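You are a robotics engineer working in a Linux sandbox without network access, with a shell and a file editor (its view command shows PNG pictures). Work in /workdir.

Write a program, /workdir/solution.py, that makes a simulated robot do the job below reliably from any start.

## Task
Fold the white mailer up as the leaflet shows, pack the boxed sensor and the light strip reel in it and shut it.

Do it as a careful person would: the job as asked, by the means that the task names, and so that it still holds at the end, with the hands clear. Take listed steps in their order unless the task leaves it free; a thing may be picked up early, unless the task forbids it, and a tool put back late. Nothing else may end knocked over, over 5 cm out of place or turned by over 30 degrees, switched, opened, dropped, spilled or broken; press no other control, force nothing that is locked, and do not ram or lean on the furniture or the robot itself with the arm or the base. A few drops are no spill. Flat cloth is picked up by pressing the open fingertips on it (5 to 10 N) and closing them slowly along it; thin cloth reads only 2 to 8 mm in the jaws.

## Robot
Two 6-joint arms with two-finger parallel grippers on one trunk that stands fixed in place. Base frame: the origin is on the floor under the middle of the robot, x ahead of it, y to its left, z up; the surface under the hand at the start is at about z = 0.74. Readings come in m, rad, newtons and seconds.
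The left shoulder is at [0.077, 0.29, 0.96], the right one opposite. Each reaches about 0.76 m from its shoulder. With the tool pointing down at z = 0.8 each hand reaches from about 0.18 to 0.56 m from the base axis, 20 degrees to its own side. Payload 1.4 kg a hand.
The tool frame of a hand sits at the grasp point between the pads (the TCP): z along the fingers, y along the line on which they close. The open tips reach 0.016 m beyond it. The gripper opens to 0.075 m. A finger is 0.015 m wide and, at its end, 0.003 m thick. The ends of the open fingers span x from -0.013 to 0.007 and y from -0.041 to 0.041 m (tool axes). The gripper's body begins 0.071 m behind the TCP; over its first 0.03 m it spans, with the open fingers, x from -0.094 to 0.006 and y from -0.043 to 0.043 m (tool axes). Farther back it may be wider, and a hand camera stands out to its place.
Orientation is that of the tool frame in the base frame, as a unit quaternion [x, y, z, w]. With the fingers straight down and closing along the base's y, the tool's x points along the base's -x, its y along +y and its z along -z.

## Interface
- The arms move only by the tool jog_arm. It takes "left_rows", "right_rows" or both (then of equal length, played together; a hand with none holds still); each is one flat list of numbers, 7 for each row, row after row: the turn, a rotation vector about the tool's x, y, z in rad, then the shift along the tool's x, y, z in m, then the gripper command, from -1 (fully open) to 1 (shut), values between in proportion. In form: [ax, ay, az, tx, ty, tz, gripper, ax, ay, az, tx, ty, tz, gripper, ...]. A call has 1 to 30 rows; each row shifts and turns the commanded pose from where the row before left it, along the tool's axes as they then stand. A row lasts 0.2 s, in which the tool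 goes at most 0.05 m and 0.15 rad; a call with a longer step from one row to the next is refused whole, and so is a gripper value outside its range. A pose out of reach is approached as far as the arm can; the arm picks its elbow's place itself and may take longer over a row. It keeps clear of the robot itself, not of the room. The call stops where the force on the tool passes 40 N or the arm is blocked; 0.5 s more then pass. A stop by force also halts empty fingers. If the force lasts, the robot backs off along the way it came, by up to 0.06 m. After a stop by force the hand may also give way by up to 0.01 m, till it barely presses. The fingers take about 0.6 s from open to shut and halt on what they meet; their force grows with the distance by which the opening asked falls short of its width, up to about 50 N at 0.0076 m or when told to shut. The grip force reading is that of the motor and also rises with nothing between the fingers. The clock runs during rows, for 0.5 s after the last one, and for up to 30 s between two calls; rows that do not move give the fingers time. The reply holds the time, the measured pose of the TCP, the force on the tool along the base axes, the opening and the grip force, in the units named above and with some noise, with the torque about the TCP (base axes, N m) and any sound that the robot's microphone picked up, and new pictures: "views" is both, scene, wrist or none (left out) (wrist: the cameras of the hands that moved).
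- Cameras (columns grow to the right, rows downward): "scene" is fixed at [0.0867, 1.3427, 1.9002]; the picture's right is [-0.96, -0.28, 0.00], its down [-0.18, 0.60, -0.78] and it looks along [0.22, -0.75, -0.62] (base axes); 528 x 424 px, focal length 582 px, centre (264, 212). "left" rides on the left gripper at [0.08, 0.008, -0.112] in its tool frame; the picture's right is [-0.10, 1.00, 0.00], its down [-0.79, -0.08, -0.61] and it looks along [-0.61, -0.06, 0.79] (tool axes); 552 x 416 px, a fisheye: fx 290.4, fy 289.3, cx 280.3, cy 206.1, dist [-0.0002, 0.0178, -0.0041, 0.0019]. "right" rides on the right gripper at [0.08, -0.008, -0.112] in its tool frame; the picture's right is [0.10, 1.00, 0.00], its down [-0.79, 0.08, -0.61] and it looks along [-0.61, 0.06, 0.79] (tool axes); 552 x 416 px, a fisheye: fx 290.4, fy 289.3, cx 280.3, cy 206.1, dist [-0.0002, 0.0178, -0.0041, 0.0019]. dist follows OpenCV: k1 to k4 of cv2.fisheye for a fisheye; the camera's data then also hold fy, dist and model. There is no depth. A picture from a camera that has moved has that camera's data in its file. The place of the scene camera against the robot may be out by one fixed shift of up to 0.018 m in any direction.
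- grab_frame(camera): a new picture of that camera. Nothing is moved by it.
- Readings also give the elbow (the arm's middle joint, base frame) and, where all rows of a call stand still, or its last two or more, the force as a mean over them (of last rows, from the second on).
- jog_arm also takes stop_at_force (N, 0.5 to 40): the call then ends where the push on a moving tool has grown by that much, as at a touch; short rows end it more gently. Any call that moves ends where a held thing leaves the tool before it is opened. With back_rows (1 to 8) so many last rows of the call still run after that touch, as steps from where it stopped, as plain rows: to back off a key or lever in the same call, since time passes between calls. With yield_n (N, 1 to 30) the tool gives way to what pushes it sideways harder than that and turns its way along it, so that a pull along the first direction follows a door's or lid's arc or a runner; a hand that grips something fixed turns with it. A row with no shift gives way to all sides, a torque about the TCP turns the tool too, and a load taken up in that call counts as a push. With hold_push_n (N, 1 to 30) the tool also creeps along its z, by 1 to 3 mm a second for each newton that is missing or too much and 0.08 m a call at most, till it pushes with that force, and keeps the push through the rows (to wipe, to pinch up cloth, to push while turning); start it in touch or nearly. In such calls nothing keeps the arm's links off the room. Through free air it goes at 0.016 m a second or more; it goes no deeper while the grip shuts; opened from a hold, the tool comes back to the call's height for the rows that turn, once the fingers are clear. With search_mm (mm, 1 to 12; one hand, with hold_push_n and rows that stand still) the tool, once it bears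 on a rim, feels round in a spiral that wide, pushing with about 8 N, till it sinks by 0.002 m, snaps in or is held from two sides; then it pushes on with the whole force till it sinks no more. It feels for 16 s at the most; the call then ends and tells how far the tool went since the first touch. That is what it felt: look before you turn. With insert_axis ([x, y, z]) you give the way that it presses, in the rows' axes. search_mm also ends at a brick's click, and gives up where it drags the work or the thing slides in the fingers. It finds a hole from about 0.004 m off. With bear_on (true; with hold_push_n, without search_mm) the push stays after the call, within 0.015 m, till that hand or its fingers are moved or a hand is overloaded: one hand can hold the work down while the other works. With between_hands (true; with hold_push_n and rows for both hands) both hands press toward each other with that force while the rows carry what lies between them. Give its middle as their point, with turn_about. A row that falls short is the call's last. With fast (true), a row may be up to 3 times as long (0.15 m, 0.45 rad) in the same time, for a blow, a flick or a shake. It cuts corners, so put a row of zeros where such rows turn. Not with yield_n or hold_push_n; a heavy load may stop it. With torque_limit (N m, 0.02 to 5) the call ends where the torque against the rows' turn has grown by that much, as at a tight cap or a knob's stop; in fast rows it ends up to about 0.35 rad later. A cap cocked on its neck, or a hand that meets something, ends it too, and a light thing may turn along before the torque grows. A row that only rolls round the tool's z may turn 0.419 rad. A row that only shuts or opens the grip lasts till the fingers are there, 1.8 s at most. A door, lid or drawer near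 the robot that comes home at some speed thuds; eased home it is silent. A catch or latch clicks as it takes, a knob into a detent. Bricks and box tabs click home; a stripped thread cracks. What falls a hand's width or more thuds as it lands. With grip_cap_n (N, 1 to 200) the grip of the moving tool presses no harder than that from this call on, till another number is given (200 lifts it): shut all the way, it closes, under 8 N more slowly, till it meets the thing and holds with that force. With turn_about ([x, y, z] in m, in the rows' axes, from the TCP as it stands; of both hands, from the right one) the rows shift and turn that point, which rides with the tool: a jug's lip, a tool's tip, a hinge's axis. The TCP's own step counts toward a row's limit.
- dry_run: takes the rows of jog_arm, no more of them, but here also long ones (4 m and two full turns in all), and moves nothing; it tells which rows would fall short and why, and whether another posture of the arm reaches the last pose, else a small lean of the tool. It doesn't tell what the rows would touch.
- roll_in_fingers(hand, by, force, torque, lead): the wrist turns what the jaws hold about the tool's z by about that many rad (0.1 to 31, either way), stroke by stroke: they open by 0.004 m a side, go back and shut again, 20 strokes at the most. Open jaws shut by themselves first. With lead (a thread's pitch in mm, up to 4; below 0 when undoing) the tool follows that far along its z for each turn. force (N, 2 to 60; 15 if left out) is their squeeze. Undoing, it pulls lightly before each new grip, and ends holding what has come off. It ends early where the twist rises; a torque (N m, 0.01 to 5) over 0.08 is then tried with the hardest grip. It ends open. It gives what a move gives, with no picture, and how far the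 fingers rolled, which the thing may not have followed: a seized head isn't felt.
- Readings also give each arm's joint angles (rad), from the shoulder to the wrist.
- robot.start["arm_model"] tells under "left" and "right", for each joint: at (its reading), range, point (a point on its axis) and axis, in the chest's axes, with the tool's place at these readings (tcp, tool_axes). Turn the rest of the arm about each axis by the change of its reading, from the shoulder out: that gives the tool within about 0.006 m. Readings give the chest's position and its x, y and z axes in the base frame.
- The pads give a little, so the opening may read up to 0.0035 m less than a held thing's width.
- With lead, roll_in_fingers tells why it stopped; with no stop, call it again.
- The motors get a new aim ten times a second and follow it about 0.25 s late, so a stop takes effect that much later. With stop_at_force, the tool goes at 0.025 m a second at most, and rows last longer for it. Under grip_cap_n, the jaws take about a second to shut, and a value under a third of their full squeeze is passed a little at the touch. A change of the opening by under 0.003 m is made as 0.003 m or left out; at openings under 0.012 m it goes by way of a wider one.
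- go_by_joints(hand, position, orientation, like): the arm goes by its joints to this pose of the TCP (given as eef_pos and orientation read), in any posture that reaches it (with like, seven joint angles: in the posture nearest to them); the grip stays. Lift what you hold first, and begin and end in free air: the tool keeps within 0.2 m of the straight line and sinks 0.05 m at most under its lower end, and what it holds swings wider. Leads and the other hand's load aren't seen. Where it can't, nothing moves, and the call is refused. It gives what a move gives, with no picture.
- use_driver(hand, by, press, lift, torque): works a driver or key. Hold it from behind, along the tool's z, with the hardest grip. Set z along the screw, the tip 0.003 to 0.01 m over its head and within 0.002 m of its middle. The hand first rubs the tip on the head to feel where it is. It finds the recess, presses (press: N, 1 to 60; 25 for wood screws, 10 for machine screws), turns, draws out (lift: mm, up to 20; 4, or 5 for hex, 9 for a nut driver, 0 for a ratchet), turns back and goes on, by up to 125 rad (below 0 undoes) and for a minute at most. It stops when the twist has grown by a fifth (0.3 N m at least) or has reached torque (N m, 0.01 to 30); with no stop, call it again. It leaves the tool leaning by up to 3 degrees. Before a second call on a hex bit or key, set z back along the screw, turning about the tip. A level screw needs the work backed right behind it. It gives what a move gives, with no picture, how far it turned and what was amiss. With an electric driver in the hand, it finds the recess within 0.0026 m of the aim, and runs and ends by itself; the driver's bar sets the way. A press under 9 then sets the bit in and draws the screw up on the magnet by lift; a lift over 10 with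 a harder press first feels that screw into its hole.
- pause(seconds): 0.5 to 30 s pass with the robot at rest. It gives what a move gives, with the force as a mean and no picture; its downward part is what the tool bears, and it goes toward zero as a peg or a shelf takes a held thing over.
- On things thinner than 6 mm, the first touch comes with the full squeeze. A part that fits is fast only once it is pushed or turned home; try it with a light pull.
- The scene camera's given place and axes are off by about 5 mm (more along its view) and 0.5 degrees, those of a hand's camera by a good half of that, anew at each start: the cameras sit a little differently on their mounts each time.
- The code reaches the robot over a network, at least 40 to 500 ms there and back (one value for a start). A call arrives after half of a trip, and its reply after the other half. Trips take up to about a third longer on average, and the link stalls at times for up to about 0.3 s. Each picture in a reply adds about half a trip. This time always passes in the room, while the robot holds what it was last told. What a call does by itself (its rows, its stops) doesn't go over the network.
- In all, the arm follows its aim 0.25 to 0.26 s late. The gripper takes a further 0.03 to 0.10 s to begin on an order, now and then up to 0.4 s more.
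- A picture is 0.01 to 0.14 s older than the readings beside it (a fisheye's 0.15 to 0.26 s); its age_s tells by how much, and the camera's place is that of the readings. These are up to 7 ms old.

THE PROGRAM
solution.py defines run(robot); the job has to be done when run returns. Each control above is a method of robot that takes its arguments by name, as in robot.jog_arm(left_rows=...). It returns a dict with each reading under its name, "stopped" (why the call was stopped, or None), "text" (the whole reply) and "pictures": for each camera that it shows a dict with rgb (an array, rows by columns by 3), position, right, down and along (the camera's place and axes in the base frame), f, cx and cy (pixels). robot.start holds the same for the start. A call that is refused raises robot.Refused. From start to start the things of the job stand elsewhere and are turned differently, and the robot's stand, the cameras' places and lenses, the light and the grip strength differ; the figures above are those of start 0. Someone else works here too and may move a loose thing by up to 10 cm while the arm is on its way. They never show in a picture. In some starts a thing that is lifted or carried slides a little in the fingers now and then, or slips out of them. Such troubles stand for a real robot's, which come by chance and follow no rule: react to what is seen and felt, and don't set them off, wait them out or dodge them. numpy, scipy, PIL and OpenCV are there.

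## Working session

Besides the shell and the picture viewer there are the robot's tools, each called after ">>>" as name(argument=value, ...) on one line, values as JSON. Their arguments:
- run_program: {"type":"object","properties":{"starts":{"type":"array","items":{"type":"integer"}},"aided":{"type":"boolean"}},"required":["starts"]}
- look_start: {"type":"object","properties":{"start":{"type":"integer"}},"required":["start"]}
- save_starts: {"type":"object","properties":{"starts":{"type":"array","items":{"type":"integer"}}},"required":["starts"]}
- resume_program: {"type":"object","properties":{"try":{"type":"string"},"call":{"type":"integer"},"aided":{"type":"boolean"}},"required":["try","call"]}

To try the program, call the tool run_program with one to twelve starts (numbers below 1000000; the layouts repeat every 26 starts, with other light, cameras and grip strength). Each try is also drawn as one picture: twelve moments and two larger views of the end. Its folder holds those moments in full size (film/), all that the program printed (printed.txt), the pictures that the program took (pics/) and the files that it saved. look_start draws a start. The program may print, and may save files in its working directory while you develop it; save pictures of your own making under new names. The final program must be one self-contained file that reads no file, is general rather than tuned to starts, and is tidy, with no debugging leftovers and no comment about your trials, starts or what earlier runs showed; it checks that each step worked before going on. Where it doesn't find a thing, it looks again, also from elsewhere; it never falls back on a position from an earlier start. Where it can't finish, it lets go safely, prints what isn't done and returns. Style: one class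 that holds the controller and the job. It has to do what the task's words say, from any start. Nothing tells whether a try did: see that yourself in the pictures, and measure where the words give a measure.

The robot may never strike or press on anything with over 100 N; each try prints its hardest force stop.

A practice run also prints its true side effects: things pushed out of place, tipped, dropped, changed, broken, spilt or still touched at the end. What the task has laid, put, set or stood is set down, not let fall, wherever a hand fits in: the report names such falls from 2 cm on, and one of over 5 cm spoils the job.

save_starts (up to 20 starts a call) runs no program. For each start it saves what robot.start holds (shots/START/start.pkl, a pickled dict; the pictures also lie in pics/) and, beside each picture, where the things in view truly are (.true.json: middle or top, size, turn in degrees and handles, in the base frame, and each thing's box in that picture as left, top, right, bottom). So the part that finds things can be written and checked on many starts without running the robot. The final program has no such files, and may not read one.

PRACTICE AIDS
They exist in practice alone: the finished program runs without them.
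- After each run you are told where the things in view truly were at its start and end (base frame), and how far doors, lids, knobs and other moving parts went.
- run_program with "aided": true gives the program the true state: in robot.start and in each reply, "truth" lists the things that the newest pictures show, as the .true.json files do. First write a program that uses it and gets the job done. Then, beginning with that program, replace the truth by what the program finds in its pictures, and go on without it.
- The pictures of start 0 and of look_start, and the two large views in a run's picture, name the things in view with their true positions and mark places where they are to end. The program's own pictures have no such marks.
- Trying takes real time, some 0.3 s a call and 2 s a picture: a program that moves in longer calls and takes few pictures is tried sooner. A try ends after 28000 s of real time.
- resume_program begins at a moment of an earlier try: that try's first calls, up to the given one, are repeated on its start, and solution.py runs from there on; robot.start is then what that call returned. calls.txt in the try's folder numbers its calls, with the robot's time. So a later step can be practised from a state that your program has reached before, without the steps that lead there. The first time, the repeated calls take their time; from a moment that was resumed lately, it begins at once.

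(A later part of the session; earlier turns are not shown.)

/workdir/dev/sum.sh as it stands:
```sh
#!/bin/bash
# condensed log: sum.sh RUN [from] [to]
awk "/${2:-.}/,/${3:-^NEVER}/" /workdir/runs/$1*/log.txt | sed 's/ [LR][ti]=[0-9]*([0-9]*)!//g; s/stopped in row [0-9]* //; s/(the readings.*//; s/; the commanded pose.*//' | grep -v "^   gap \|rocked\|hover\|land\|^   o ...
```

```bash
cd /workdir; cat src/c_job.py src/g_run.py
```

```text
    # ---------------------------------------------------------------- keeping track of the mailer

    def seek_angle(self, view, panel, span):
        """Tries a panel at all angles of a span and takes the one that shows best. Tells whether the view bears on it."""
        angles, state, scores = np.arange(span[0], span[1] + 1, 2.5), self.state.copy(), []
        for state[ANGLE[panel]] in np.radians(angles):
            scores.append(self.match(view, state))
        expected = 3 * np.exp(-((angles - self.angle(panel)) / 15) ** 2)
        self.assume(panel, angles[np.argmax(scores + expected)], 4.5)
        return np.ptp(scores) > 4

    def refit(self, view):
        """Fits the state to a view, from where it is and from the likely shifts. Gives the edges found, or 0 if too few."""
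        state, cov, best = self.state.copy(), self.cov.copy(), None
        for shift in [np.zeros(3)] + self.likely_shifts(view):
            self.state, self.cov = state.copy(), cov.copy()
            if shift.any():
                if np.linalg.norm((best[1][POSE] - state[POSE] - shift) * [1, 1, 150]) < 7:
                    break
                self.state[POSE] += shift
                self.doubt(POSE, [6, 6, 0.05])
            fitted, spread, edges = self.fit(view, self.state, (8, 5, 4, 3) if shift.any() else (14, 9, 6, 4, 3))
            score = edges["found"].sum() - 0.3 * (~edges["found"]).sum() - 8 * shift.any()
            if best is None or score > best[0]:
                best = score, fitted, spread, edges
        found, outline = best[3]["found"], ~best[3]["rim"]
        self.note("edges", seen=best[3])
        good = found.sum() >= 35 and found[outline].sum() > 0.55 * outline.sum()
        self.state, self.cov = best[1:3] if good else (state, cov)
        return found.sum() * good

    def refit_from(self, view, indices, guesses, spread):
        """Fits the state to a view from several guesses of some of its entries, and keeps the best fit."""
        before = best = 0, self.state, self.cov
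        for guess in guesses:
            self.state, self.cov = before[1].copy(), before[2].copy()
            self.forget(indices, guess, spread)
            best = max(best, (self.refit(view), self.state, self.cov), key=lambda fitted: fitted[0])
        _, self.state, self.cov = best
        return best[0]

    def look(self, s, spans={}, widely=False):
        """Updates the estimate from a hand's picture, seeking the angles of some panels over spans of degrees.

        Tells whether the mailer and those panels were seen.
        """
        view = self.take_view(s)
        self.arrive(s, view["q"])
        if self.touched:
            self.doubt(POSE, [4, 4, 0.04])
            bent = [k for k in self.loose if abs(self.state[k]) > 0.05]
            self.doubt(bent, 0.03)
        good = self.refit(view)
        for panel, span in spans.items():
            good = good or self.refit_from(view, [ANGLE[panel]], np.radians(np.arange(*span, 20)), 0.15)
        if widely and not good:
            good = self.refit_from(view, POSE, self.search_mailer(view, 60), [15, 15, 0.1])
        if spans and good:
            shown = [self.seek_angle(view, panel, span) for panel, span in spans.items()]
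            good = self.refit(view) and all(shown)
        self.touched &= not good
        return bool(good)

    def see(self, s, spans={}):
        """Looks with a hand from where it is and, if that fails, from other places."""
        pose = self.where(s), self.axes(s), self.jaws[s]
        if self.look(s, spans):
            return
        for x, y, z, heading, tilt in (330, 190, 230, 0, 15), (400, 230, 230, -60, 15), (300, 300, 300, -25, 15):
            self.hover({s: (*self.in_base((x, s * y, z), tool(s * heading, tilt)), 75)})
            if self.look(s, spans, widely=True):
                self.hover({s: pose})
                return
        self.hover({s: pose})
        if not (spans and self.look(s)):
            raise Unfinished("the mailer is not to be seen as it should be")

    def overview(self, spans={}):
        """Looks at the mailer from above with both hands."""
        self.hover({s: (*self.in_base((330, s * 170, 240), tool(0, 18)), 75) for s in HAND})
        if not [s for s in HAND if self.look(s, spans)]:
            flat = abs(self.state[3:2 + len(PANELS)]).max() < 0.4
            if not (flat and self.find_blank(self.take_view(1))):
                self.see(1, spans)
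            self.look(-1, spans)

    def find_blank(self, view):
        """Seeks the flat blank anywhere in a view."""
        before, best = (self.state.copy(), self.cov.copy()), None
        self.arrive(view["s"], view["q"])
        for pose in self.search_mailer(view, 180):
            self.forget(POSE, pose, [50, 50, 0.2])
            state, cov, edges = self.fit(view, self.state, (20, 14, 9, 6, 4, 3))
            found = edges["found"][~edges["rim"]]
            if found.sum() > 120 and found.mean() > 0.75 and (best is None or found.mean() > best[0]):
                best = found.mean(), state, cov
        self.state, self.cov = best[1:] if best else before
        return best is not None

    def survey(self, rise):
        """Looks over the table from several postures, which calibrates the arms. Tells whether the blank was found."""
        views = {s: [] for s in HAND}
        for x, y, z, heading, tilt in (310, 170, 300, 0, 12), (380, 130, 250, -50, 5), (330, 330, 300, 25, 10), (330, 170, 300, -10, 25):
            self.hover({s: (*self.in_base((x, s * y, z + rise), tool(s * heading, tilt)), 75) for s in HAND})
            for s in HAND:
                views[s].append(self.take_view(s))
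        for s in HAND:
            self.calibrate_camera(views[s])
        views, found = [view for pair in zip(*views.values()) for view in pair], False
        for view in views:
            if not found:
                found = self.find_blank(view)
                continue
            self.arrive(view["s"], view["q"])
            state, cov, edges = self.fit(view, self.state, (30, 20, 14, 9, 6, 4, 3))
            if edges["found"].sum() > 60 and edges["found"][~edges["rim"]].mean() > 0.75:
                self.state, self.cov = state, cov
        self.measure_table(views)
        for name in ITEMS:
            spotted = [each for each in (self.spot(name, view) for view in views) if each]
            if spotted:
                self.items[name] = max(spotted, key=lambda each: each[1])[0]
        return found

    def measure_table(self, views):
        """Finds the x at which the table top begins, and the x at which something stands on it behind the blank."""
        green, seen = (sum(self.table_map(view, view["green"] > level) for view in views) for level in (0.55, -np.inf))
        rows = np.flatnonzero((green[:, 75:275] > 0.5).sum(1) > 25)
        if len(rows):
            self.table_edge = 4.0 * rows[0] + 4
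        origin, heading = self.frame()
        blank = np.zeros(green.shape, np.uint8)
        for outline in OUTLINE:
            corners = outline @ heading[:2, :2].T + origin[:2] + [0, 700]
            cv2.fillPoly(blank, [np.int32(corners[:, ::-1] / 4)], 1)
        taken = (green < 0.2 * seen) & (cv2.dilate(blank, np.ones((7, 7), np.uint8)) == 0)
        rows = np.flatnonzero(cv2.morphologyEx(np.uint8(taken), cv2.MORPH_OPEN, np.ones((3, 3), np.uint8))[165:, 155:196].any(1))
        if len(rows):
            self.table_end = 660 + 4.0 * rows[0]

    # ---------------------------------------------------------------- handling card

    def in_base(self, place, axes):
        """A place and tool axes of the base frame (height over the table) in the mailer frame."""
        origin, heading = self.frame()
        return (np.add(place, [0, 0, TABLE]) - origin) @ heading, heading.T @ axes

    def axes(self, s):
        """The tool axes at which a hand aims, in the mailer frame."""
        return self.frame()[1].T @ self.aim[s][1]

    def aside(self, s):
        """The pose of a hand that keeps out of the way."""
        return *self.in_base((300, s * 330, 220), tool(0, 10)), self.jaws[s]

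    def margin(self, s, place, axes):
        """How far (rad) the arm is from a limit with the fingertips at a place of the mailer frame."""
        origin, heading = self.frame()
        return inverse(s, origin + heading @ (place - axes @ TIP), heading @ axes)[1]

    def felt(self, s):
        """The force on a hand, in the mailer frame."""
        return np.array(self.reading[HAND[s] + "_force"]) @ self.frame()[1]

    def torque(self, s):
        """The torque (N mm) on a hand about its TCP, in the mailer frame."""
        return np.array(self.reading[HAND[s] + "_wrist_torque"]) * 1000 @ self.frame()[1]

    def press(self, s, x, y, axes, force):
        """Holds flat card down with both open fingertips, rocking the hand until they bear evenly."""
        self.point[s] = lowest_edge(axes)
        self.settle(s, [(x, y, 40), (x, y, 10)], axes, 75, tolerance=1.5)
        self.move(s, (x, y, 2), stride=4, rest=0)
        self.move(s, (x, y, 2), force=-15 * Z, rest=1)
        rocker = unit(np.cross(axes[:, 1], Z))
        for _ in range(4):
            excess = self.torque(s) @ rocker / (15 * 75)
            if abs(excess) < 0.2:
                break
            axes = about(rocker, 3 * np.clip(excess, -0.6, 0.6)) @ axes
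            self.move(s, (x, y, 2), axes, rest=0)
        self.move(s, (x, y, 2), force=-force * Z, rest=0)

    def pin(self, s, x, y, axes, force):
        """Holds flat card down with the shut fingertips."""
        self.point[s] = lowest_edge(axes)
        self.settle(s, [(x, y, 45), (x, y, 10)], axes, 0, tolerance=1.5)
        self.move(s, (x, y, 2), stride=4, rest=0)
        self.move(s, [(x, y, 2)] * 3, force=np.outer([0.2, 0.6, 1], -force * Z), rest=0)

    def land(self, s, place):
        """Sets the working point down on a level surface, and learns from the touch how high the hand truly is."""
        self.move(s, [place] * 2, force=[0 * Z, -7 * Z], stride=4)
        self.arrive(s, self.read_joints(s))
        tcp, axes, points, joints = self.true_arm(s)
        row = np.zeros((1, STATE_SIZE))
        row[0, ARM[s] + JOINTS] = np.cross(joints, tcp + axes @ self.point[s] - points)[:, 2] @ self.error_basis(s, self.last_posture[s])
        miss = place[2] - self.where(s)[2] - 0.1 * self.felt(s)[2]
        self.note("land", miss, self.felt(s))
        if self.felt(s)[2] > 3 and abs(miss) < 8:
            self.learn(row, [miss], 0.6)

    def let_go(self, s, rise=80):
        """Takes the load off a hand that presses, and lifts it."""
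        self.move(s, self.where(s) + np.outer([0, 6, rise], Z), force=(0, 0, 0), rest=0)

    def back_out(self, s, distance, gap=None):
        """Draws a hand back along its fingers."""
        self.move(s, self.where(s) - distance * self.axes(s)[:, 2], force=(0, 0, 0), jaws=gap, rest=0)

    def bench(self, lead):
        """The pose in which the mailer is worked on: square to the robot, its middle at least lead from the table's edge."""
        best = np.clip(self.table_end - 297, 388, 402) if self.angle("back") < 30 else 410
        return np.array([max(best, self.table_edge + lead), 0, 0])

    def off(self, goal):
        """How far the mailer is from a pose, in units of what is still good enough."""
        return abs(np.r_[self.state[:2] - goal[:2], wrapped(self.state[2] - goal[2])] / [8, 15, 0.055]).max()

    def align(self, goal, grips, slack=1):
        """Slides the blank to a pose, unless it is off by less than the slack."""
        for attempt in range(8):
            if self.off(goal) < (1 + attempt / 6 if attempt else slack):
                return
            self.drag(goal, grips)
            self.overview()
        raise Unfinished("the blank could not be slid into place")

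    def drag(self, goal, choice):
        """Slides the blank toward a pose under a fingertip of each hand, as far as they reach with a choice of grips."""
        origin, heading = self.frame()
        swing, shift = wrapped(goal[2] - self.state[2]), np.r_[goal[:2] - origin[:2], 0] @ heading
        axes = {s: heading.T @ (tool(0, 23, s * 25) if self.angle("back") > 30 else tool(-s * 10, 8, s * 6)) for s in HAND}

        def route(grip, share, count=4):
            return np.array([shift * part + turn(swing * part * Z) @ grip + 3 * Z for part in np.linspace(0, share, count)])

        def room(s, path):
            reach = min(self.margin(s, place + lift * Z, axes[s]) for place in path for lift in (-25, 90))
            return min(reach - 0.1, ((origin + path @ heading.T)[:, 0].min() - max(self.table_edge + 15, 310)) / 200)

        options = []
        for share in 1, 0.6, 0.35, 0.15:
            routes = [route(grip, share) for grip in choice]
            rooms = {s: [room(s, path) for path in routes] for s in HAND}
            for i, j in np.ndindex(len(choice), len(choice)):
                merit = min(rooms[1][i], rooms[-1][j], (((routes[i] - routes[j]) @ heading[1]).min() - 160) / 600)
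                options.append((merit + share * (merit > 0), share, {1: choice[i], -1: choice[j]}))
        _, share, grips = max(options, key=lambda option: option[0])
        self.note("drag", _, share, *grips.values())
        paths = {s: route(grips[s], share, int(share * (np.linalg.norm(shift) + 160 * abs(swing)) / 18) + 2) for s in HAND}
        self.hover({s: (paths[s][0] - 85 * axes[s][:, 2], axes[s], 0) for s in HAND})
        self.point = {s: lowest_edge(axes[s]) for s in HAND}
        self.play({s: self.plan(s, paths[s][0] + 9 * Z) for s in HAND})
        self.play({s: self.plan(s, [paths[s][0]] * 3, force=np.outer([0, -3, -9], Z), stride=4) for s in HAND}, rest=0)
        first, extra = {s: self.where(s) for s in HAND}, {s: 4.5 * unit(paths[s][1] - paths[s][0]) for s in HAND}
        beyond = {s: 5 * unit(paths[s][-1] - paths[s][-2]) for s in HAND}
        for k in [*range(1, len(paths[1])), *[-1] * 6]:
            ahead = {s: paths[s][k] + first[s] - paths[s][0] + beyond[s] * (k < 0) for s in HAND}
            if k < 0 and max((ahead[s] - self.where(s)) @ unit(beyond[s]) for s in HAND) < 2:
                break
            self.play({s: self.plan(s, ahead[s], force=extra[s] - 9 * Z, stride=9) for s in HAND}, rest=0)
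            extra = {s: self.make_up(s, ahead[s], extra[s]) for s in HAND}
        last = {s: self.where(s) for s in HAND}
        self.play({s: self.plan(s, last[s] - np.outer([0, 8, 80], axes[s][:, 2]), force=(0, 0, 0)) for s in HAND}, rest=0)
        last = {s: last[s] - 1.4 * beyond[s] for s in HAND}
        before, after = (complex(*(each[1] - each[-1])[:2]) for each in (first, last))
        turned = np.angle(after / before)
        moved = (last[1] + last[-1] - turn(turned * Z) @ (first[1] + first[-1])) / 2
        self.forget(POSE, [*(origin + heading @ moved)[:2], wrapped(self.state[2] + turned)], [10, 10, 0.08])
        self.note("expected", self.state[:2], np.degrees(self.state[2]))

    def pinch_up(self, s, edge, level, gap, lift):
        """Starts a fold: one fingertip presses inside the crease, the other pinches the free edge and lifts it."""
        hinge = s * X
        edge = np.add(edge, s * 4 * Y)
        self.point[s] = lowest_edge(level) + s * gap / 2 * Y
        self.settle(s, edge + 35 * Z, about(hinge, -3) @ level, gap, tolerance=2)
        self.look(s)
        self.settle(s, edge + 8 * Z, tolerance=1.2)
        self.move(s, [edge] * 2, force=[0 * Z, -6 * Z], stride=4, rest=0)
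        roll = -3.0
        for _ in range(8):
            self.move(s, edge, about(hinge, roll) @ level, -25 * Z, stride=4, rest=0)
            share = 0.5 - self.torque(s) @ hinge / (25 * gap)
            self.note("share", roll, share, self.where(s), self.felt(s), trace=s)
            if 0.62 < share < 0.9:
                break
            roll += np.clip(3.5 * (0.76 - share), -1.2, 1.8)
        self.set_jaws(s, gap - 24, 8.5, 5)
        self.point[s] = lowest_edge(level) - s * self.gap(s) / 2 * Y
        place = self.where(s) * [1, 1, 0] + 2 * Z
        self.note("gap", self.gap(s), place, roll, share)
        self.move(s, [place] * 3, [about(hinge, part) @ level for part in (roll + 2, 28, lift)], np.outer([-30, -30, -23], Z), swing=0.07)
        self.note("gap", self.gap(s), self.where(s), self.felt(s), peek=s)
        self.set_jaws(s, 75, rest=2)
        self.move(s, [place + 4 * Z, place + 45 * Z], [about(hinge, lift) @ level, about(hinge, 10) @ level], (0, 0, 0))

    def shovel(self, s, x, edge, crease, tilt, gap):
        """Slides the lower finger under a flap whose fold is started, and brings the upper one near its face."""
        axes = tool(0, tilt, s * 45)
        self.point[s] = lowest_edge(axes) + s * (gap / 2 + 3) * Y
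        self.settle(s, [(x, s * (edge + 16), 35), (x, s * (edge + 13), 6)], axes, gap, tolerance=2)
        self.land(s, (x, s * (edge + 13), 0))
        self.move(s, (x, s * (edge + 13), 2), force=(0, 0, 0), rest=0)
        self.note("hover", self.where(s), self.felt(s))
        self.follow(s, [(x, s * y, 2.5) for y in np.linspace(edge, crease + 25, 3)], axes, (0, -s * 1.5, 0.5), stride=6)
        self.point[s] = TIP + s * 4.5 * Y
        self.move(s, (x, s * (crease + 12), 9.5), force=(0, -s * 2, 0), jaws=9, stride=2)

    def assume(self, panel, degrees, spread=8.0):
        """Sets what a panel's angle should be after a step."""
        self.forget([ANGLE[panel]], np.radians(degrees), np.radians(spread))

    @staticmethod
    def until(done, trouble, tries=4):
        """Yields a try for as long as something is not done, and gives up when the tries are spent."""
        for attempt in range(tries):
            if done():
                return
            yield attempt
        if not done():
            raise Unfinished(trouble)

    def until_bent(self, panel, degrees, tries=4):
        """Yields a try for as long as a panel is not seen to stand at some angle or more."""
        name = panel if panel in MIDDLE_PANELS else f"{HAND[panel[1]]} {panel[0]}"
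        return self.until(lambda: self.angle(panel) >= degrees, f"the {name} panel does not keep its fold", tries)

    def start_fold(self, panel):
        """Lifts the edge of a flap that lies flat far enough for a finger to get under it."""
        s, (edge, tilt, gap, lift) = panel[1], STARTED[panel]
        level = tool(0, max(tilt, 15 * (self.angle("back") > 30)))
        for _ in self.until_bent(panel, 10, tries=5):
            self.hover({s: (np.add(edge, [0, -s * 32, 85]), level, gap)})
            self.pinch_up(s, edge, level, gap, lift)
            self.assume(panel, 17)
            self.see(s, {panel: (0, 45)})

    # ---------------------------------------------------------------- the job

    def prepare(self):
        """Finds everything and clears the room that the blank needs."""
        if not any(self.survey(rise) for rise in (0, 50, -40)):
            raise Unfinished("the flat mailer is not to be seen")
        self.note("table", self.table_edge, self.table_end, *self.items.values())
        for name in ITEMS:
            self.make_room(name)

    def attempt(self, step, spans, *arguments):
        """Does a step. If it goes wrong, draws back, seeks the angles of the panels that it bends, and begins it again."""
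        for _ in range(2):
            try:
                return step(*arguments)
            except Unfinished as trouble:
                print(f"Looking again because {trouble}.")
            self.retire()
            self.doubt(POSE, [15, 15, 0.1])
            self.overview(spans)
        return step(*arguments)

    def fold(self):
        self.attempt(self.fold_front, {"front": (0, 110), ("front ear", -1): (-55, 45)})
        self.attempt(self.start_sides, {("inner", s): (0, 45) for s in HAND})
        self.attempt(self.fold_back, {"back": (0, 110), ("wing", 1): (-30, 50)})
        for s in -1, 1:
            self.attempt(self.fold_ears, {"back": (40, 110), ("back ear", s): (-10, 110), ("front ear", s): (-55, 110)}, s)
        for s in -1, 1:
            self.attempt(self.fold_side, {("outer", s): (0, 95)}, s)

    def fill(self):
        for name in ITEMS:
            self.attempt(self.pack, {}, name)

    def shut(self):
        for s in HAND:
            self.attempt(self.fold_flaps, {"lid": (-35, 35), "tuck": (0, 100), ("wing", s): (-30, 110)}, s)
        self.attempt(self.close_lid, {"lid": (-20, 92)})

    def retire(self):
        """Lets go of everything and takes both hands out of the way."""
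        for s in HAND:
            with suppress(Bumped):
                self.move(s, self.where(s), force=(0, 0, 0), rest=0)
                self.set_jaws(s, min(max(self.gap(s) + 20, self.jaws[s]), 75))
            with suppress(Bumped):
                if self.where(s)[2] < 170:
                    self.back_out(s, 55)
                    self.let_go(s, np.clip(130 - self.where(s)[2], 10, 90))
        for s in HAND:
            with suppress(Bumped):
                self.hover({s: self.aside(s)})

    def work(self):
        steps = [("finding the things", self.prepare), ("folding the mailer", self.fold), ("packing it", self.fill), ("shutting it", self.shut)]
        try:
            while steps:
                steps[0][1]()
                steps.pop(0)
        except (Unfinished, self.robot.Refused) as trouble:
            print(f"Stopped because {trouble}. Not done: {', '.join(name for name, _ in steps)}.")
        self.retire()


def run(robot):
    MailerJob(robot).work()
```

```bash
cd /workdir; for s in 38 45 27; do echo "#### $s"; dev/sum.sh 106_start$s fold_front 'CK fold_back' | head -32; done; grep -n '!!' runs/106_start36/log.txt | cut -c1-200; tail -5 runs/106_start33/calls.txt | cut -c1-200; sed -n 140,150p runs/106_start33/calls.txt | cut -c1-250
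```

```text
#### 38
== CK fold_front 49 86.5
   drag 1.22 1.0 [  0 190   0] [  88 -110    0]
  #16 Llook  | 408 0 -7.2 d [13  3] 0.2
  #17 Rlook  | 409 2 -6.9 d [12  2] -0.1
   drag 1.36 1.0 [  0 190   0] [   0 -190    0]
  #18 Llook  | 403 1 -0.8 d [13  1] -0.2
  #19 Rlook  | 404 2 -0.8 d [13  1] -0.2
  #20 Rlook  | 403 1 -0.8 d [13  1] -0.2
  #21 peek Rfe=51 | 403 1 -0.8 d [13  0] -0.2
  #22 Rlook Rfe=22 | 404 1 -1.1 d [11  1] 0.1
  #23 Llook  | 403 1 -1.0 d [12  2] 0.0
   peak [ -67.7 -106.3   34.9]
  #24 peek F=56 B=4 Rfe=4 | 403 1 -1.0 d [13  2] 0.0 tilt 4
  #25 Rlook F=26 B=0 Rfe=20 | 405 0 0.9 d [13  0] 0.1
  #26 Llook  | 406 -1 0.8 d [12  1] 0.2
   peak [-19.7 -63.6  10.8]
  #27 peek F=136 Rfe=-2 | 406 -1 0.8 d [28 -5] 8.2
  #28 Rlook F=84(100)! B=29(0)! LID=3 Lfe=1(-36)! Lbe=5(0)! Lo=3 Lw=5(0)! Rfe=8(0)! | 378 -6 -1.5 d [13 -5] 1.5 tilt 33
== CK start_sides 159 258.4
   drag 1.32 1.0 [  0 190   0] [   0 -190    0]
  #29 LLOOKFAIL F=77(100)! B=9(0)! Lfe=1(-36)! Lbe=1 Lo=0 Rfe=8(0)! | 393 -2 1.1 d [  62 -196] -51.1 tilt 8
  #30 RLOOKFAIL F=77(100)! B=9(0)! Lfe=1(-36)! Rfe=8(0)! | 393 -2 1.1 d [  62 -196] -51.1 tilt 8
  #31 LLOOKFAIL F=77(100)! B=9(0)! Lfe=1(-36)! Rfe=8(0)! | 393 -2 1.1 d [  62 -196] -51.1 tilt 8
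  #32 Llook F=77(101)! B=9(0)! Lfe=1(-16)! Rfe=8(0)! | 479 -217 -50.6 d [-26  -2] 0.6 tilt 8
  #33 Rlook F=77(93)! B=9(0)! Lfe=1(-10)! Rfe=8(0)! | 453 -202 -49.5 d [2 9] -0.5 tilt 8
   drag -1.17 1.0 [ 0 45  0] [  0 190   0]
   !! 180 ['left hand out of reach, approached as far as the arm can: row 4 (row 4: the arm would meet the other arm; short by 0.0
   !! 181 ['right hand out of reach, approached as far as the arm can: row 1 (row 1: the arm would meet the other arm; short by 0.
   !! 183 ["left hand out of reach, approached as far as the arm can: row 4 (row 4: the arm can't take that pose from this posture
   !! 196 ['right hand out of reach, approached as far as the arm can: row 2 (row 2: the arm would meet the other arm; short by 0.
   !! 197 ['right hand out of reach, approached as far as the arm can: row 1 (row 1: the arm would meet the other arm; short by 0.
   !! 198 ['right hand out of reach, approached as far as the arm can: row 1 (row 1: the arm would meet the other arm; short by 0.
#### 45
== fold_front
   drag 1.36 1.0 [  0 190   0] [   0 -190    0]
  #12 Llook  | 402 -22 1.8 d [19  4] 0.2
  #13 Rlook  | 403 -21 2.0 d [18  3] -0.0
   drag 1.37 1.0 [  0 190   0] [   0 -190    0]
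  #14 Llook  | 401 -4 0.6 d [18  3] 0.4
  #15 Rlook  | 401 -4 0.6 d [18  3] 0.4
  #16 Rlook  | 400 -5 0.5 d [19  4] 0.5
  #17 peek Rfe=46 | 400 -5 0.5 d [19  4] 0.5
  #18 Rlook Rfe=20 | 401 -4 -0.2 d [18  5] 1.2
  #19 Llook  | 401 -4 -0.2 d [18  5] 1.2
   peak [ -66.  -108.4   35.6]
  #20 peek F=58 Rfe=3 | 401 -4 -0.2 d [20  5] 1.2 tilt 2
  #21 Rlook F=27 Rfe=18 | 402 -4 0.6 d [19  4] 0.4
  #22 Llook  | 403 -5 0.7 d [18  5] 0.3
   peak [-16.5 -60.9  16.7]
  #23 peek F=147 Lfe=-29 Rfe=-30 | 403 -5 0.7 d [26  2] 5.3
  #24 RLOOKFAIL F=84 Lfe=-12 Rfe=-6(-35)! | 410 -8 5.1 d [19  3] 0.9
  #25 Rlook  | 411 -9 5.3 d [18  5] 0.7
== CK start_sides 147 226.1
   drag 1.36 1.0 [  0 190   0] [   0 -190    0]
  #26 Llook  | 401 -1 0.5 d [18  6] 0.5
  #27 Rlook  | 402 -0 0.7 d [17  5] 0.3
  #28 Rlook  | 401 -1 0.6 d [18  6] 0.4
  #29 peek Ri=48 | 401 -1 0.6 d [19  5] 0.4
  #30 Rlook Ri=21 | 401 -0 -0.0 d [19  5] 1.0
  #31 Llook  | 401 -0 0.1 d [19  5] 0.9
  #32 peek Lt=8 Li=45 | 401 -0 0.1 d [19  6] 0.9
  #33 Llook Lt=1 Li=18 | 401 0 0.4 d [19  6] 0.6
== CK fold_back 193 306.7
#### 27
== CK fold_front 31 55.1
   drag 1.36 1.0 [  0 190   0] [   0 -190    0]
  #12 Llook  | 439 13 -1.4 d [8 5] 0.4
  #13 Rlook  | 440 15 -1.1 d [7 3] 0.1
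  #14 Rlook  | 440 15 -1.1 d [7 3] 0.1
  #15 peek Rfe=46 | 440 15 -1.1 d [8 4] 0.1
   !! 66 ['(right hand): the arm was blocked (hand on something outside)
Looking again because a hand was stopped on its way.
  #16 Llook Rfe=16 | 460 46 -2.1 d [9 3] 0.1
  #17 Rlook  | 460 46 -2.2 d [9 3] 0.2
== CK fold_front 78 131.2
   drag 1.37 1.0 [  0 190   0] [   0 -190    0]
  #18 Llook  | 445 9 -0.2 d [7 4] 0.2
  #19 Rlook  | 445 9 -0.2 d [7 3] 0.2
  #20 Llook  | 445 9 -0.2 d [7 3] 0.2
   peak [ -65.8 -107.    33. ]
  #21 peek F=54 B=4 Rfe=3 | 445 9 -0.2 d [8 2] 0.2 tilt 4
  #22 Rlook F=25 B=0 Rfe=18 | 447 8 0.4 d [7 2] 0.6
  #23 Llook  | 447 7 0.5 d [7 3] 0.5
   peak [  1.1 -56.8  19.3]
  #24 peek F=161 Lfe=-79 Rfe=-79 | 447 7 0.5 d [9 3] 0.5
  #25 RLOOKFAIL F=93 Lfe=-42 Rfe=-42 | 451 8 1.2 d [5 2] -0.2
  #26 Rlook  | 448 6 1.4 d [8 4] -0.4
== CK start_sides 162 257.8
   drag 1.3 1.0 [  0 190   0] [   0 -190    0]
  #27 Llook  | 409 1 0.4 d [9 5] 0.6
  #28 Rlook  | 410 2 0.6 d [8 4] 0.4
  #29 Rlook  | 411 3 0.7 d [7 3] 0.3
  #30 peek Rt=3 Ri=48 | 411 3 0.7 d [7 3] 0.3
  #31 Rlook Ri=20 | 413 5 0.4 d [6 4] 0.6
  #32 Llook  | 412 6 0.6 d [7 3] 0.4
  #33 peek Li=48 | 412 6 0.6 d [8 0] 0.4
36:   !! 165 ['stopped in row 1 (left hand): the force on the tool passed its limit at 40 N (the readings are from after the stop); the commanded pose is now the measured one']
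75:   !! 335 ['stopped in row 1 (left hand): the held thing left the tool; the commanded pose is now the measured one']
79:   !! 356 ['stopped in row 3 (left hand): the held thing left the tool; the commanded pose is now the measured one']
113:   !! 486 ['stopped in row 1 (right hand): the held thing left the tool; the commanded pose is now the measured one']
122:   !! 523 ['heard: click, click']
142:   !! 600 ['heard: click, click']
710 1001.3 s jog_arm
711 1001.4 s grab_frame
712 1001.7 s grab_frame
713 1001.8 s grab_frame
714 1002.0 s grab_frame
140 201.8 s jog_arm
141 203.1 s jog_arm
142 203.9 s jog_arm
143 204.7 s jog_arm
144 205.7 s jog_arm
145 206.7 s jog_arm
146 207.7 s jog_arm
147 208.8 s jog_arm
148 209.7 s jog_arm
149 210.5 s jog_arm
150 211.9 s jog_arm
```

```bash
cd /workdir; cat src/a_head.py | sed -n 1,150p; cat src/z_dev.py
```

```text
"""Folds the white mailer, packs the boxed sensor and the light strip reel, and shuts it.

Lengths are in mm, forces in N. A hand is named by its side: +1 left, -1 right.
The mailer frame sits on the table under the middle of the mailer's floor, with x toward the lid.
"""
import re
from contextlib import suppress

import cv2
import numpy as np
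from scipy.spatial.distance import cdist
from scipy.spatial.transform import Rotation

HAND = {1: "left", -1: "right"}
TABLE = 740.0
TRUNK_FRONT, TRUNK_TOP = 155.0, 860.0
X, Y, Z = np.eye(3)

# Arm: joint ranges, joint stiffness (N mm / rad), link lengths, and the lag of a joint moving down / up.
LIMITS = np.array([[-2.583, 3.019], [-1.536, 2.059], [0.035, 3.054], [-1.536, 1.536], [0.035, 3.107], [-2.059, 2.059]])
STIFFNESS = np.array([80e3, 80e3, 80e3, 10e3, 10e3, 10e3])
UPPER_ARM, FOREARM, FOREARM_BEND = 264.0, np.hypot(245, 60), np.arctan2(60, 245)
LAG = np.array([[-6, -16, -22, -15, -13, -12], [6, 22, 10, 15, 13, 12]]) / 1000
BACKLASH = np.array([2, 1, 0.6, 3, 3, 4.5]) / 1000
TIP = np.array([1.0, 0.0, 16.0])

# Blank: panel -> (parent, point on its crease, direction from the crease to its free edge, outline).
# An outline starts and ends on the crease. Panels come in pairs where the name has a side.
CARD = 3.0
MIDDLE_PANELS = {
    "floor": (None, (0, 0), (1, 0), [(-56.5, 0), (-56.5, 93.2), (56.5, 93.2), (56.5, 0)]),
    "front": ("floor", (-56.5, 0), (-1, 0), [(-56.5, 0), (-56.5, 90), (-119, 90), (-119, 10.5), (-113.5, 9), (-108.5, 0)]),
    "back": ("floor", (56.5, 0), (1, 0), [(56.5, 0), (56.5, 90), (119.8, 90), (119.8, 0)]),
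    "lid": ("back", (119.8, 0), (1, 0), [(119.8, 0), (119.8, 82), (229.5, 82), (229.5, 0)]),
    "tuck": ("lid", (229.5, 0), (1, 0), [(229.5, 0), (229.5, 77.5), (268, 77.5), (277, 75), (284, 68.5), (286.5, 59.5), (286.5, 0)]),
}
SIDE_PANELS = {
    "front ear": ("front", (0, 90), [(-59.5, 90), (-59.5, 138), (-62, 141.5), (-101, 141.5), (-114.5, 118), (-117.5, 90)]),
    "back ear": ("back", (0, 90), [(59.5, 90), (59.5, 138), (62, 141.5), (101, 141.5), (114.5, 118), (117.5, 90)]),
    "outer": ("floor", (0, 93.2), [(-57.5, 93.2), (-57.5, 156.2), (57.5, 156.2), (57.5, 93.2)]),
    "top": ("outer", (0, 156.2), [(-53.5, 156.2), (-53.5, 163.1), (53.5, 163.1), (53.5, 156.2)]),
    "inner": ("top", (0, 163.1), [(-53.2, 163.1), (-50.5, 223.5), (-41, 223.5), (-40, 225.5), (-20, 225.5), (-19, 223.5),
                                  (19, 223.5), (20, 225.5), (40, 225.5), (41, 223.5), (50.5, 223.5), (53.2, 163.1)]),
    "wing": ("lid", (0, 82), [(121.5, 82), (127, 100), (137, 114), (150, 126), (168, 136), (205, 136), (221, 82)]),
}

# Places well inside the blank's outline by which it can be slid: while it is flat, once its front wall stands, and after that.
FLAT_GRIPS = [(x, s * y, 0) for s in HAND for x, y in
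              [(0, 190), (0, 130), (0, 45), (-88, 110), (-88, 50), (88, 110), (88, 45), (180, 100), (180, 40), (255, 45)]]
REAR_GRIPS = [grip for grip in FLAT_GRIPS if grip[0] >= 0]
SIDE_GRIPS = [(0, s * 137, 0) for s in HAND]

# Flaps whose fold is started by a pinch: place on the free edge, the tool's tilt, its opening, and how far it lifts.
STARTED = {("front ear", -1): ((-82, -141.5, 0), 6, 66, 42), ("wing", 1): ((176, 136, 0), 40, 66, 44),
           ("inner", -1): ((0, -223.5, 0), 0, 75, 45), ("inner", 1): ((0, 223.5, 0), 0, 75, 45)}

# What is packed: height, width across the jaws, reach from its middle, and the y of its place in the mailer.
ITEMS = {"sensor": dict(height=19, width=50, radius=47, slot=34), "reel": dict(height=17, width=56, radius=28, slot=-34)}
CARRY_TILT = 32
ROLL_X, ROLL_TILT = -8, 25


def turn(vector):
    """Rotation matrix of a rotation vector."""
    return Rotation.from_rotvec(vector).as_matrix()


def rotvec(matrix):
    return Rotation.from_matrix(matrix).as_rotvec()


def about(axis, degrees):
    return turn(np.asarray(axis, float) * np.radians(degrees))


def wrapped(radians):
    return (radians + np.pi) % (2 * np.pi) - np.pi


def unit(v):
    return v / np.maximum(np.linalg.norm(v, axis=-1, keepdims=True), 1e-9)


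def tool(heading, tilt=0.0, lean=0.0):
    """Tool axes: down, then tilted to point along its heading, then with its body leant toward +y."""
    return about(X, -lean) @ about(Z, heading) @ about(Y, -tilt) @ np.diag([-1.0, 1.0, -1.0])


def lowest_edge(axes):
    """The point of the fingertips that meets a level surface first, in the tool frame."""
    return TIP - 6 * X * np.sign(axes[2, 0]) * (abs(axes[2, 0]) > 0.05)


def forward(s, q):
    """TCP, tool axes, and a point on and the direction of each joint axis."""
    points = np.array([[60, 0, 960], [80, 0, 960], [80, 0, 1224], [325, 0, 1284], [325, 0, 1210], [325, 0, 1170]]) + 300.0 * s * Y
    axes = np.array([-s * Z, Y, Y, Y, s * X, s * Z])
    turns = turn(axes * (q - np.pi / 2 * np.array([0, 0, 1, 1, 1, 0]))[:, None])
    rot, shift = np.eye(3), np.zeros(3)
    for i, step in enumerate(turns):
        point = points[i].copy()
        points[i], axes[i] = rot @ point + shift, rot @ axes[i]
        shift, rot = rot @ (point - step @ point) + shift, rot @ step
    return rot @ [281, 300 * s, 1043.7] + shift, rot @ np.diag([-1.0, 1.0, -1.0]), points, axes


def inverse(s, tcp, axes):
    """Joint angles for a tool pose, and their least distance from a limit (below 0: out of reach)."""
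    wrist = tcp - 166.3 * axes[:, 2] - 44 * axes[:, 0] - [60, 300 * s, 960]
    azimuth = np.arctan2(wrist[1], wrist[0])
    local = turn(-azimuth * Z) @ axes
    side = np.arcsin(np.clip(local[1, 2], -1, 1))
    pitch = np.arctan2(-local[0, 2], -local[2, 2])
    out, up = np.hypot(wrist[0], wrist[1]) - 20 + 74.1 * np.sin(pitch), wrist[2] + 74.1 * np.cos(pitch)
    cosine = (out ** 2 + up ** 2 - UPPER_ARM ** 2 - FOREARM ** 2) / (2 * UPPER_ARM * FOREARM)
    elbow = np.arccos(np.clip(cosine, -1, 1))
    shoulder = np.arctan2(out, up) - np.arctan2(FOREARM * np.sin(elbow), UPPER_ARM + FOREARM * np.cos(elbow))
    rest = (turn(pitch * Y) @ turn(side * X)).T @ local
    q = np.array([-s * azimuth, shoulder, elbow + FOREARM_BEND, pitch + np.pi - shoulder - elbow - FOREARM_BEND,
                  np.pi / 2 + s * side, s * np.arctan2(-rest[1, 0], -rest[0, 0])])
    return q, min((q - LIMITS[:, 0]).min(), (LIMITS[:, 1] - q).min(), elbow - 0.2 if cosine < 1 else 0.8 - cosine)


def hand_parts(gap):
    """Corners of the convex parts of a hand in the tool frame: two fingers, body, camera and wrist."""
    def block(xs, ys, zs):
        return np.array([(x, y, z) for x in xs for y in ys for z in zs], float)

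    parts = []
    for side in (1, -1):
        near = [(16, -5, 3), (0, -13, 4.5), (-16, -30, 9.5)]
        far = [(-16, -30, 9.5), (-55, -94, 29)]
        for sections in (near, far):
            parts.append(np.vstack([block((x, 7), (side * gap / 2, side * (gap / 2 + t)), (z,)) for z, x, t in sections]))
    return parts + [block((-94, 7), (-55, 55), (-55, -105)), block((0, 105), (-22, 22), (-105, -145)),
                    block((-80, -8), (-38, 38), (-105, -205))]


def build_blank():
    """Names, parents, creases and outlines of all panels, parents first."""
    panels = {}
    for name, (parent, point, outward, half) in MIDDLE_PANELS.items():
        outline = [p for p in half if p[1]] + [p for p in half[-1:] if name == "front"] + [(x, -y) for x, y in half[::-1] if y]
        panels[name] = (parent, point, outward, outline)
    for s in HAND:
        for name, (parent, point, outline) in SIDE_PANELS.items():
            parent = (parent, s) if parent in SIDE_PANELS else parent
            panels[name, s] = (parent, (0, s * point[1]), (0, s), [(x, s * y) for x, y in outline])
    names = list(panels)
    parents = [names.index(p[0]) if p[0] else -1 for p in panels.values()]

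import pickle, os, glob, traceback
np.set_printoptions(precision=1, suppress=True, linewidth=200)
TRUE={'front':'front wall','back':'back wall','lid':'lid','tuck':'tuck flap'}; SHORT={'front':'F','back':'B','lid':'LID','tuck':'TUCK'}
for _s in HAND:
    for _n,_t,_k in (('front ear','front ear','fe'),('back ear','back ear','be'),('outer','outer wall','o'),('top','wall top','t'),('inner','inner wall','i'),('wing','lid wing','w')):
        TRUE[_n,_s]=HAND[_s]+' '+_t; SHORT[_n,_s]=HAND[_s][0].upper()+_k
class Spy:
    def __init__(s,r,j): s.r=r; s.j=j; s.start=r.start; s.Refused=r.Refused
    def __getattr__(s,n):
        def f(**k):
            o=getattr(s.r,n)(**k); s.j.calls+=1; s.j.soak(o)
            if n=='jog_arm':
                x=[l for l in o['text'].split('\n') if l and not l.startswith(('left_','right_','t:','chest','pictures','stops so')) and 'joints allow' not in l]
                if x or o['stopped']: print('   !!',s.j.calls,str(x)[:170])
            return o
        return f
class Dev(MailerJob):
    def __init__(s,robot):
        s.calls=0; s.truth={}; s.shots=[]; s.fresh=set(); s.quiet=False; s.trace=0; s.peeks=True; s.said={}; s.lastck=-9; s.stop_at=None
        super().__init__(Spy(robot,s))
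        if robot.start['t']>0:
            key=lambda f:(round(abs(float(f[12:].split('_')[0])-robot.start['t'])*0.01+abs(float(f[12:-4].split('_')[1])-robot.start['left_eef_pos'][0]),3),-os.path.getmtime(f))
            s.__dict__.update(pickle.load(open(min(glob.glob('/workdir/ck/*.pkl'),key=key),'rb'))); s.quiet=False; s.lastck=s.calls
            for h in list(s.locked): s.lock(h)
        s.soak(robot.start)
    def soak(s,r):
        for t in r.get('truth',[]) or []:
            n=t['name'].replace('white mailer ',''); s.truth[n]=t; s.fresh.add(n)
        seen={t['name'].replace('white mailer ',''):t for t in r.get('truth',[]) or []}
        for w in('front','back'):
            for h in HAND:
                e=seen.get(TRUE[w+' ear',h])
                if e and TRUE[w] not in seen and 'white mailer' in s.truth:
                    x=np.array(e['axis'])*h*(1 if w=='back' else -1); d=np.radians(s.truth['white mailer']['yaw']+90)
                    s.truth[TRUE[w]]=dict(s.truth.get(TRUE[w],{}),now=np.degrees(np.arctan2(x[2],(x[0]*np.cos(d)+x[1]*np.sin(d))*(1 if w=='back' else -1)))); s.fresh.add(TRUE[w])
    def ck(s,name=''):
        if s.calls==s.lastck: print('==',name); return
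        s.reading=s.robot.pause(seconds=0.5); s.lastck=s.calls
        pickle.dump({k:v for k,v in s.__dict__.items() if not callable(v) and k not in('robot','reading','shots','trace','peeks','quiet','stop_at','lastck','said')},open('/workdir/ck/%.2f_%.4f.pkl'%(s.reading['t'],s.reading['left_eef_pos'][0]),'wb'))
        print('== CK',name,s.calls,s.reading['t'])
    def make_view(s,h,pic):
        s.shots.append(dict(cam=HAND[h],pic=pic,tag=str(s.calls),read={k:v for k,v in s.reading.items() if k not in('pictures','truth')},truth=dict(s.truth),fresh=set(s.fresh),state=s.state.copy(),cov=s.cov.copy(),rising={k:v.copy() for k,v in s.rising.items()},white=dict(s.white),touched=s.touched))
        return super().make_view(h,pic)
    def peek(s,*cams,tag='peek'):
        s.fresh=set()
        for c in cams:
            p=s.robot.grab_frame(camera=HAND.get(c,c))['pictures'][HAND.get(c,c)]
            if c in HAND: w=dict(s.white); s.make_view(c,p); s.white=w
            else: s.shots.append(dict(cam=c,pic=p,tag=str(s.calls)))
        s.show(tag)
    def show(s,tag=''):
        m=s.truth.get('white mailer'); a=[]
        for p,n in TRUE.items():
            e=s.angle(p); t=s.truth[n]['now'] if n in s.fresh else None
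            if t is not None:
                bad=tag!='peek' and abs(t-e)>4.5
                if bad or abs(t-s.said.get(p,0))>2.5: a.append('%s=%d'%(SHORT[p],round(t))+('(%d)!'%round(e) if bad else '')); s.said[p]=t
            elif not m and abs(e-s.said.get(p,0))>3.5 and tag!='peek': a.append('%s~%d'%(SHORT[p],round(e))); s.said[p]=e
        err=''
        if m and 'white mailer' in s.fresh:
            h=s.frame()[1]; err='d %s %.1f'%(np.round((np.array(m['centre'])*1000-s.frame()[0])@h+[0,3,0])[:2].astype(int),(m['yaw']+90-np.degrees(s.state[2])+180)%360-180)+(' tilt %d'%m['tilt'] if m['tilt'] else '')
        print('  #%d'%(len(s.shots)-1),tag,' '.join(a),'| %.0f %.0f %.1f'%(*s.state[:2],np.degrees(s.state[2])),err)
    def look(s,h,spans={},widely=False):
        s.fresh=set(); ok=super().look(h,spans,widely); s.shots[-1].update(spans=spans,ok=ok,after=s.state.copy())
        s.show(HAND[h][0].upper()+('look' if ok else 'LOOKFAIL')); return ok
    def note(s,tag,*v,peek=None,trace=None,side=None,seen=None):
        if seen is not None: s.seen=seen; return
        if s.quiet or (trace and not s.trace): return
        if trace and s.trace==3: side,trace=trace,None
        if trace and s.trace>1: s.fresh=set(); [s.robot.grab_frame(camera=c) for c in ('scene',HAND[-trace])]; tag=' '.join('%s=%d'%(SHORT[p],round(s.truth[n]['now'])) for p,n in TRUE.items() if n in s.fresh and abs(s.truth[n]['now']-s.angle(p))>3); m=s.truth['white mailer']; v=(*v,s.felt(trace),((np.array(m['centre'])*1000-s.frame()[0])@s.frame()[1])[:2],m['yaw'])
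        if side and s.truth: s.robot.grab_frame(camera=HAND[side]); v=(*v,[s.truth.get(TRUE[p,side],{}).get('now',0) for p in ('outer','top','inner','back ear','front ear')]+[s.truth['back wall']['now']])
        print('  ',tag,*[np.round(x*1.,2) if np.ndim(x)==0 else np.round(x,1) for x in v])
        if peek is not None and s.peeks and s.truth: s.peek(peek)
    def say(s,h): print('  ',HAND[h][0],s.where(h),'F',np.array(s.reading[HAND[h]+'_force'])@s.frame()[1],'g%.1f'%s.gap(h))
def _stage(n):
    def f(s,*a):
        name=n+(str(a) if a else '').replace(',','')
        s.ck(name)
        assert name!=s.stop_at
        return getattr(MailerJob,n)(s,*a)
    f.nick=n; setattr(Dev,n,f)
for _n in('make_room','fold_front','start_sides','fold_back','fold_ears','fold_side','roll_side','pack','fold_flaps','lower_lid'): _stage(_n)
def rest(j,first=''):
    real=j.attempt; on=[not first]
    def attempt(step,spans,*a):
        name=step.__name__ if step.__name__!='f' else step.nick
        on[0]|=name+''.join(map(str,a))==first
        if on[0]: real(step,spans,*a)
    j.attempt=attempt
    j.fold(); j.fill(); j.shut(); j.retire()
def run(robot):
    import sys
    out=sys.stdout
    if SILENT: sys.stdout=open('log.txt','w',buffering=1)
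    j=Dev(robot); end='DONE'
    try: exp(j)
    except AssertionError: end='ASSERT'
    except Unfinished as e: end='UNFINISHED %s'%e; j.peek('scene',1,-1)
    except Exception: end=traceback.format_exc()[-600:]
    finally:
        pickle.dump(j.shots,open('shots.pkl','wb')); print(end)
        if SILENT: sys.stdout=out; print(end,'| looks failed',sum(not x.get('ok',True) for x in j.shots))
SILENT=False
```

```bash
cd /workdir; ls runs/106_start38 runs/106_start38/film | head -50; ls runs/106_start38/pics | sed -n 20,40p; cat /tmp/front.py; cat dev/off.py
```

```text
runs/106_start38:
calls.txt
film
film.png
log.txt
pics
printed.txt
shots.pkl
solution.py

runs/106_start38/film:
00_0s.png
01_31s.png
02_58s.png
03_81s.png
04_104s.png
05_130s.png
06_164s.png
07_209s.png
08_264s.png
09_327s.png
10_404s.png
11_484s.png
013_left.png
014_right.json
014_right.png
020_left.json
020_left.png
025_left.json
025_left.png
032_left.json
032_left.png
037_left.json
037_left.png
042_right.json
042_right.png
048_right.json
048_right.png
055_right.json
055_right.png
060_right.json
060_right.png
085_left.json
085_left.png
def exp(j):
    def cf():
        j.trace=2; Dev.crease_front(j); j.trace=0
    j.crease_front=cf
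    j.fold_front()
import sys,pickle,glob,json,time,warnings,numpy as np
warnings.simplefilter('ignore')
exec(''.join(open('/workdir/src/%s.py'%n).read() for n in('a_head','b_core','c_job','d_fold','e_lid','f_pack','g_run')))
exec(open('/workdir/src/z_dev.py').read().split('class Spy')[0])
class R: pass
def load(run): return pickle.load(open(glob.glob('/workdir/runs/%s*'%run)[0]+'/shots.pkl','rb'))
def job(sh):
    r=R(); r.start=sh['read']; j=MailerJob(r); j.state=sh['state'].copy(); j.cov=sh['cov'].copy(); j.rising=sh['rising']; j.white=dict(sh['white']); s=1 if sh['cam']=='left' else -1
    j.note=lambda *a,seen=None,**k:setattr(j,'seen',seen) if seen else None; j.touched=sh.get('touched',True); j.table_edge=sh.get('edge',228); v=j.make_view(s,sh['pic']); j.take_view=lambda s:v
    return j,s,v
def draw(j,v,state,e=None,sc=1.0,txt=''):
    im=(255*(v['picture']['rgb'][:,:,::-1]/255.)**0.7).astype(np.uint8); im=cv2.resize(im,None,fx=sc,fy=sc,interpolation=cv2.INTER_CUBIC)
    if e is None: e=j.expected_edges(v,state); e['found']=np.ones(len(e['rim']),bool)
    for p,f,r in zip(e['pixel'],e['found'],e['rim']): cv2.circle(im,tuple(np.round((p+0.5)*sc).astype(int)),1,((255,255,0) if r else (0,255,0)) if f else (0,0,255),-1)
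    cv2.putText(im,txt,(4,14),0,0.5,(0,255,255),1,cv2.LINE_AA); return im
def mosaic(ims,cols):
    while len(ims)%cols: ims.append(ims[0]*0)
    cv2.imwrite('/tmp/m.png',np.vstack([np.hstack(ims[i:i+cols]) for i in range(0,len(ims),cols)]))
```

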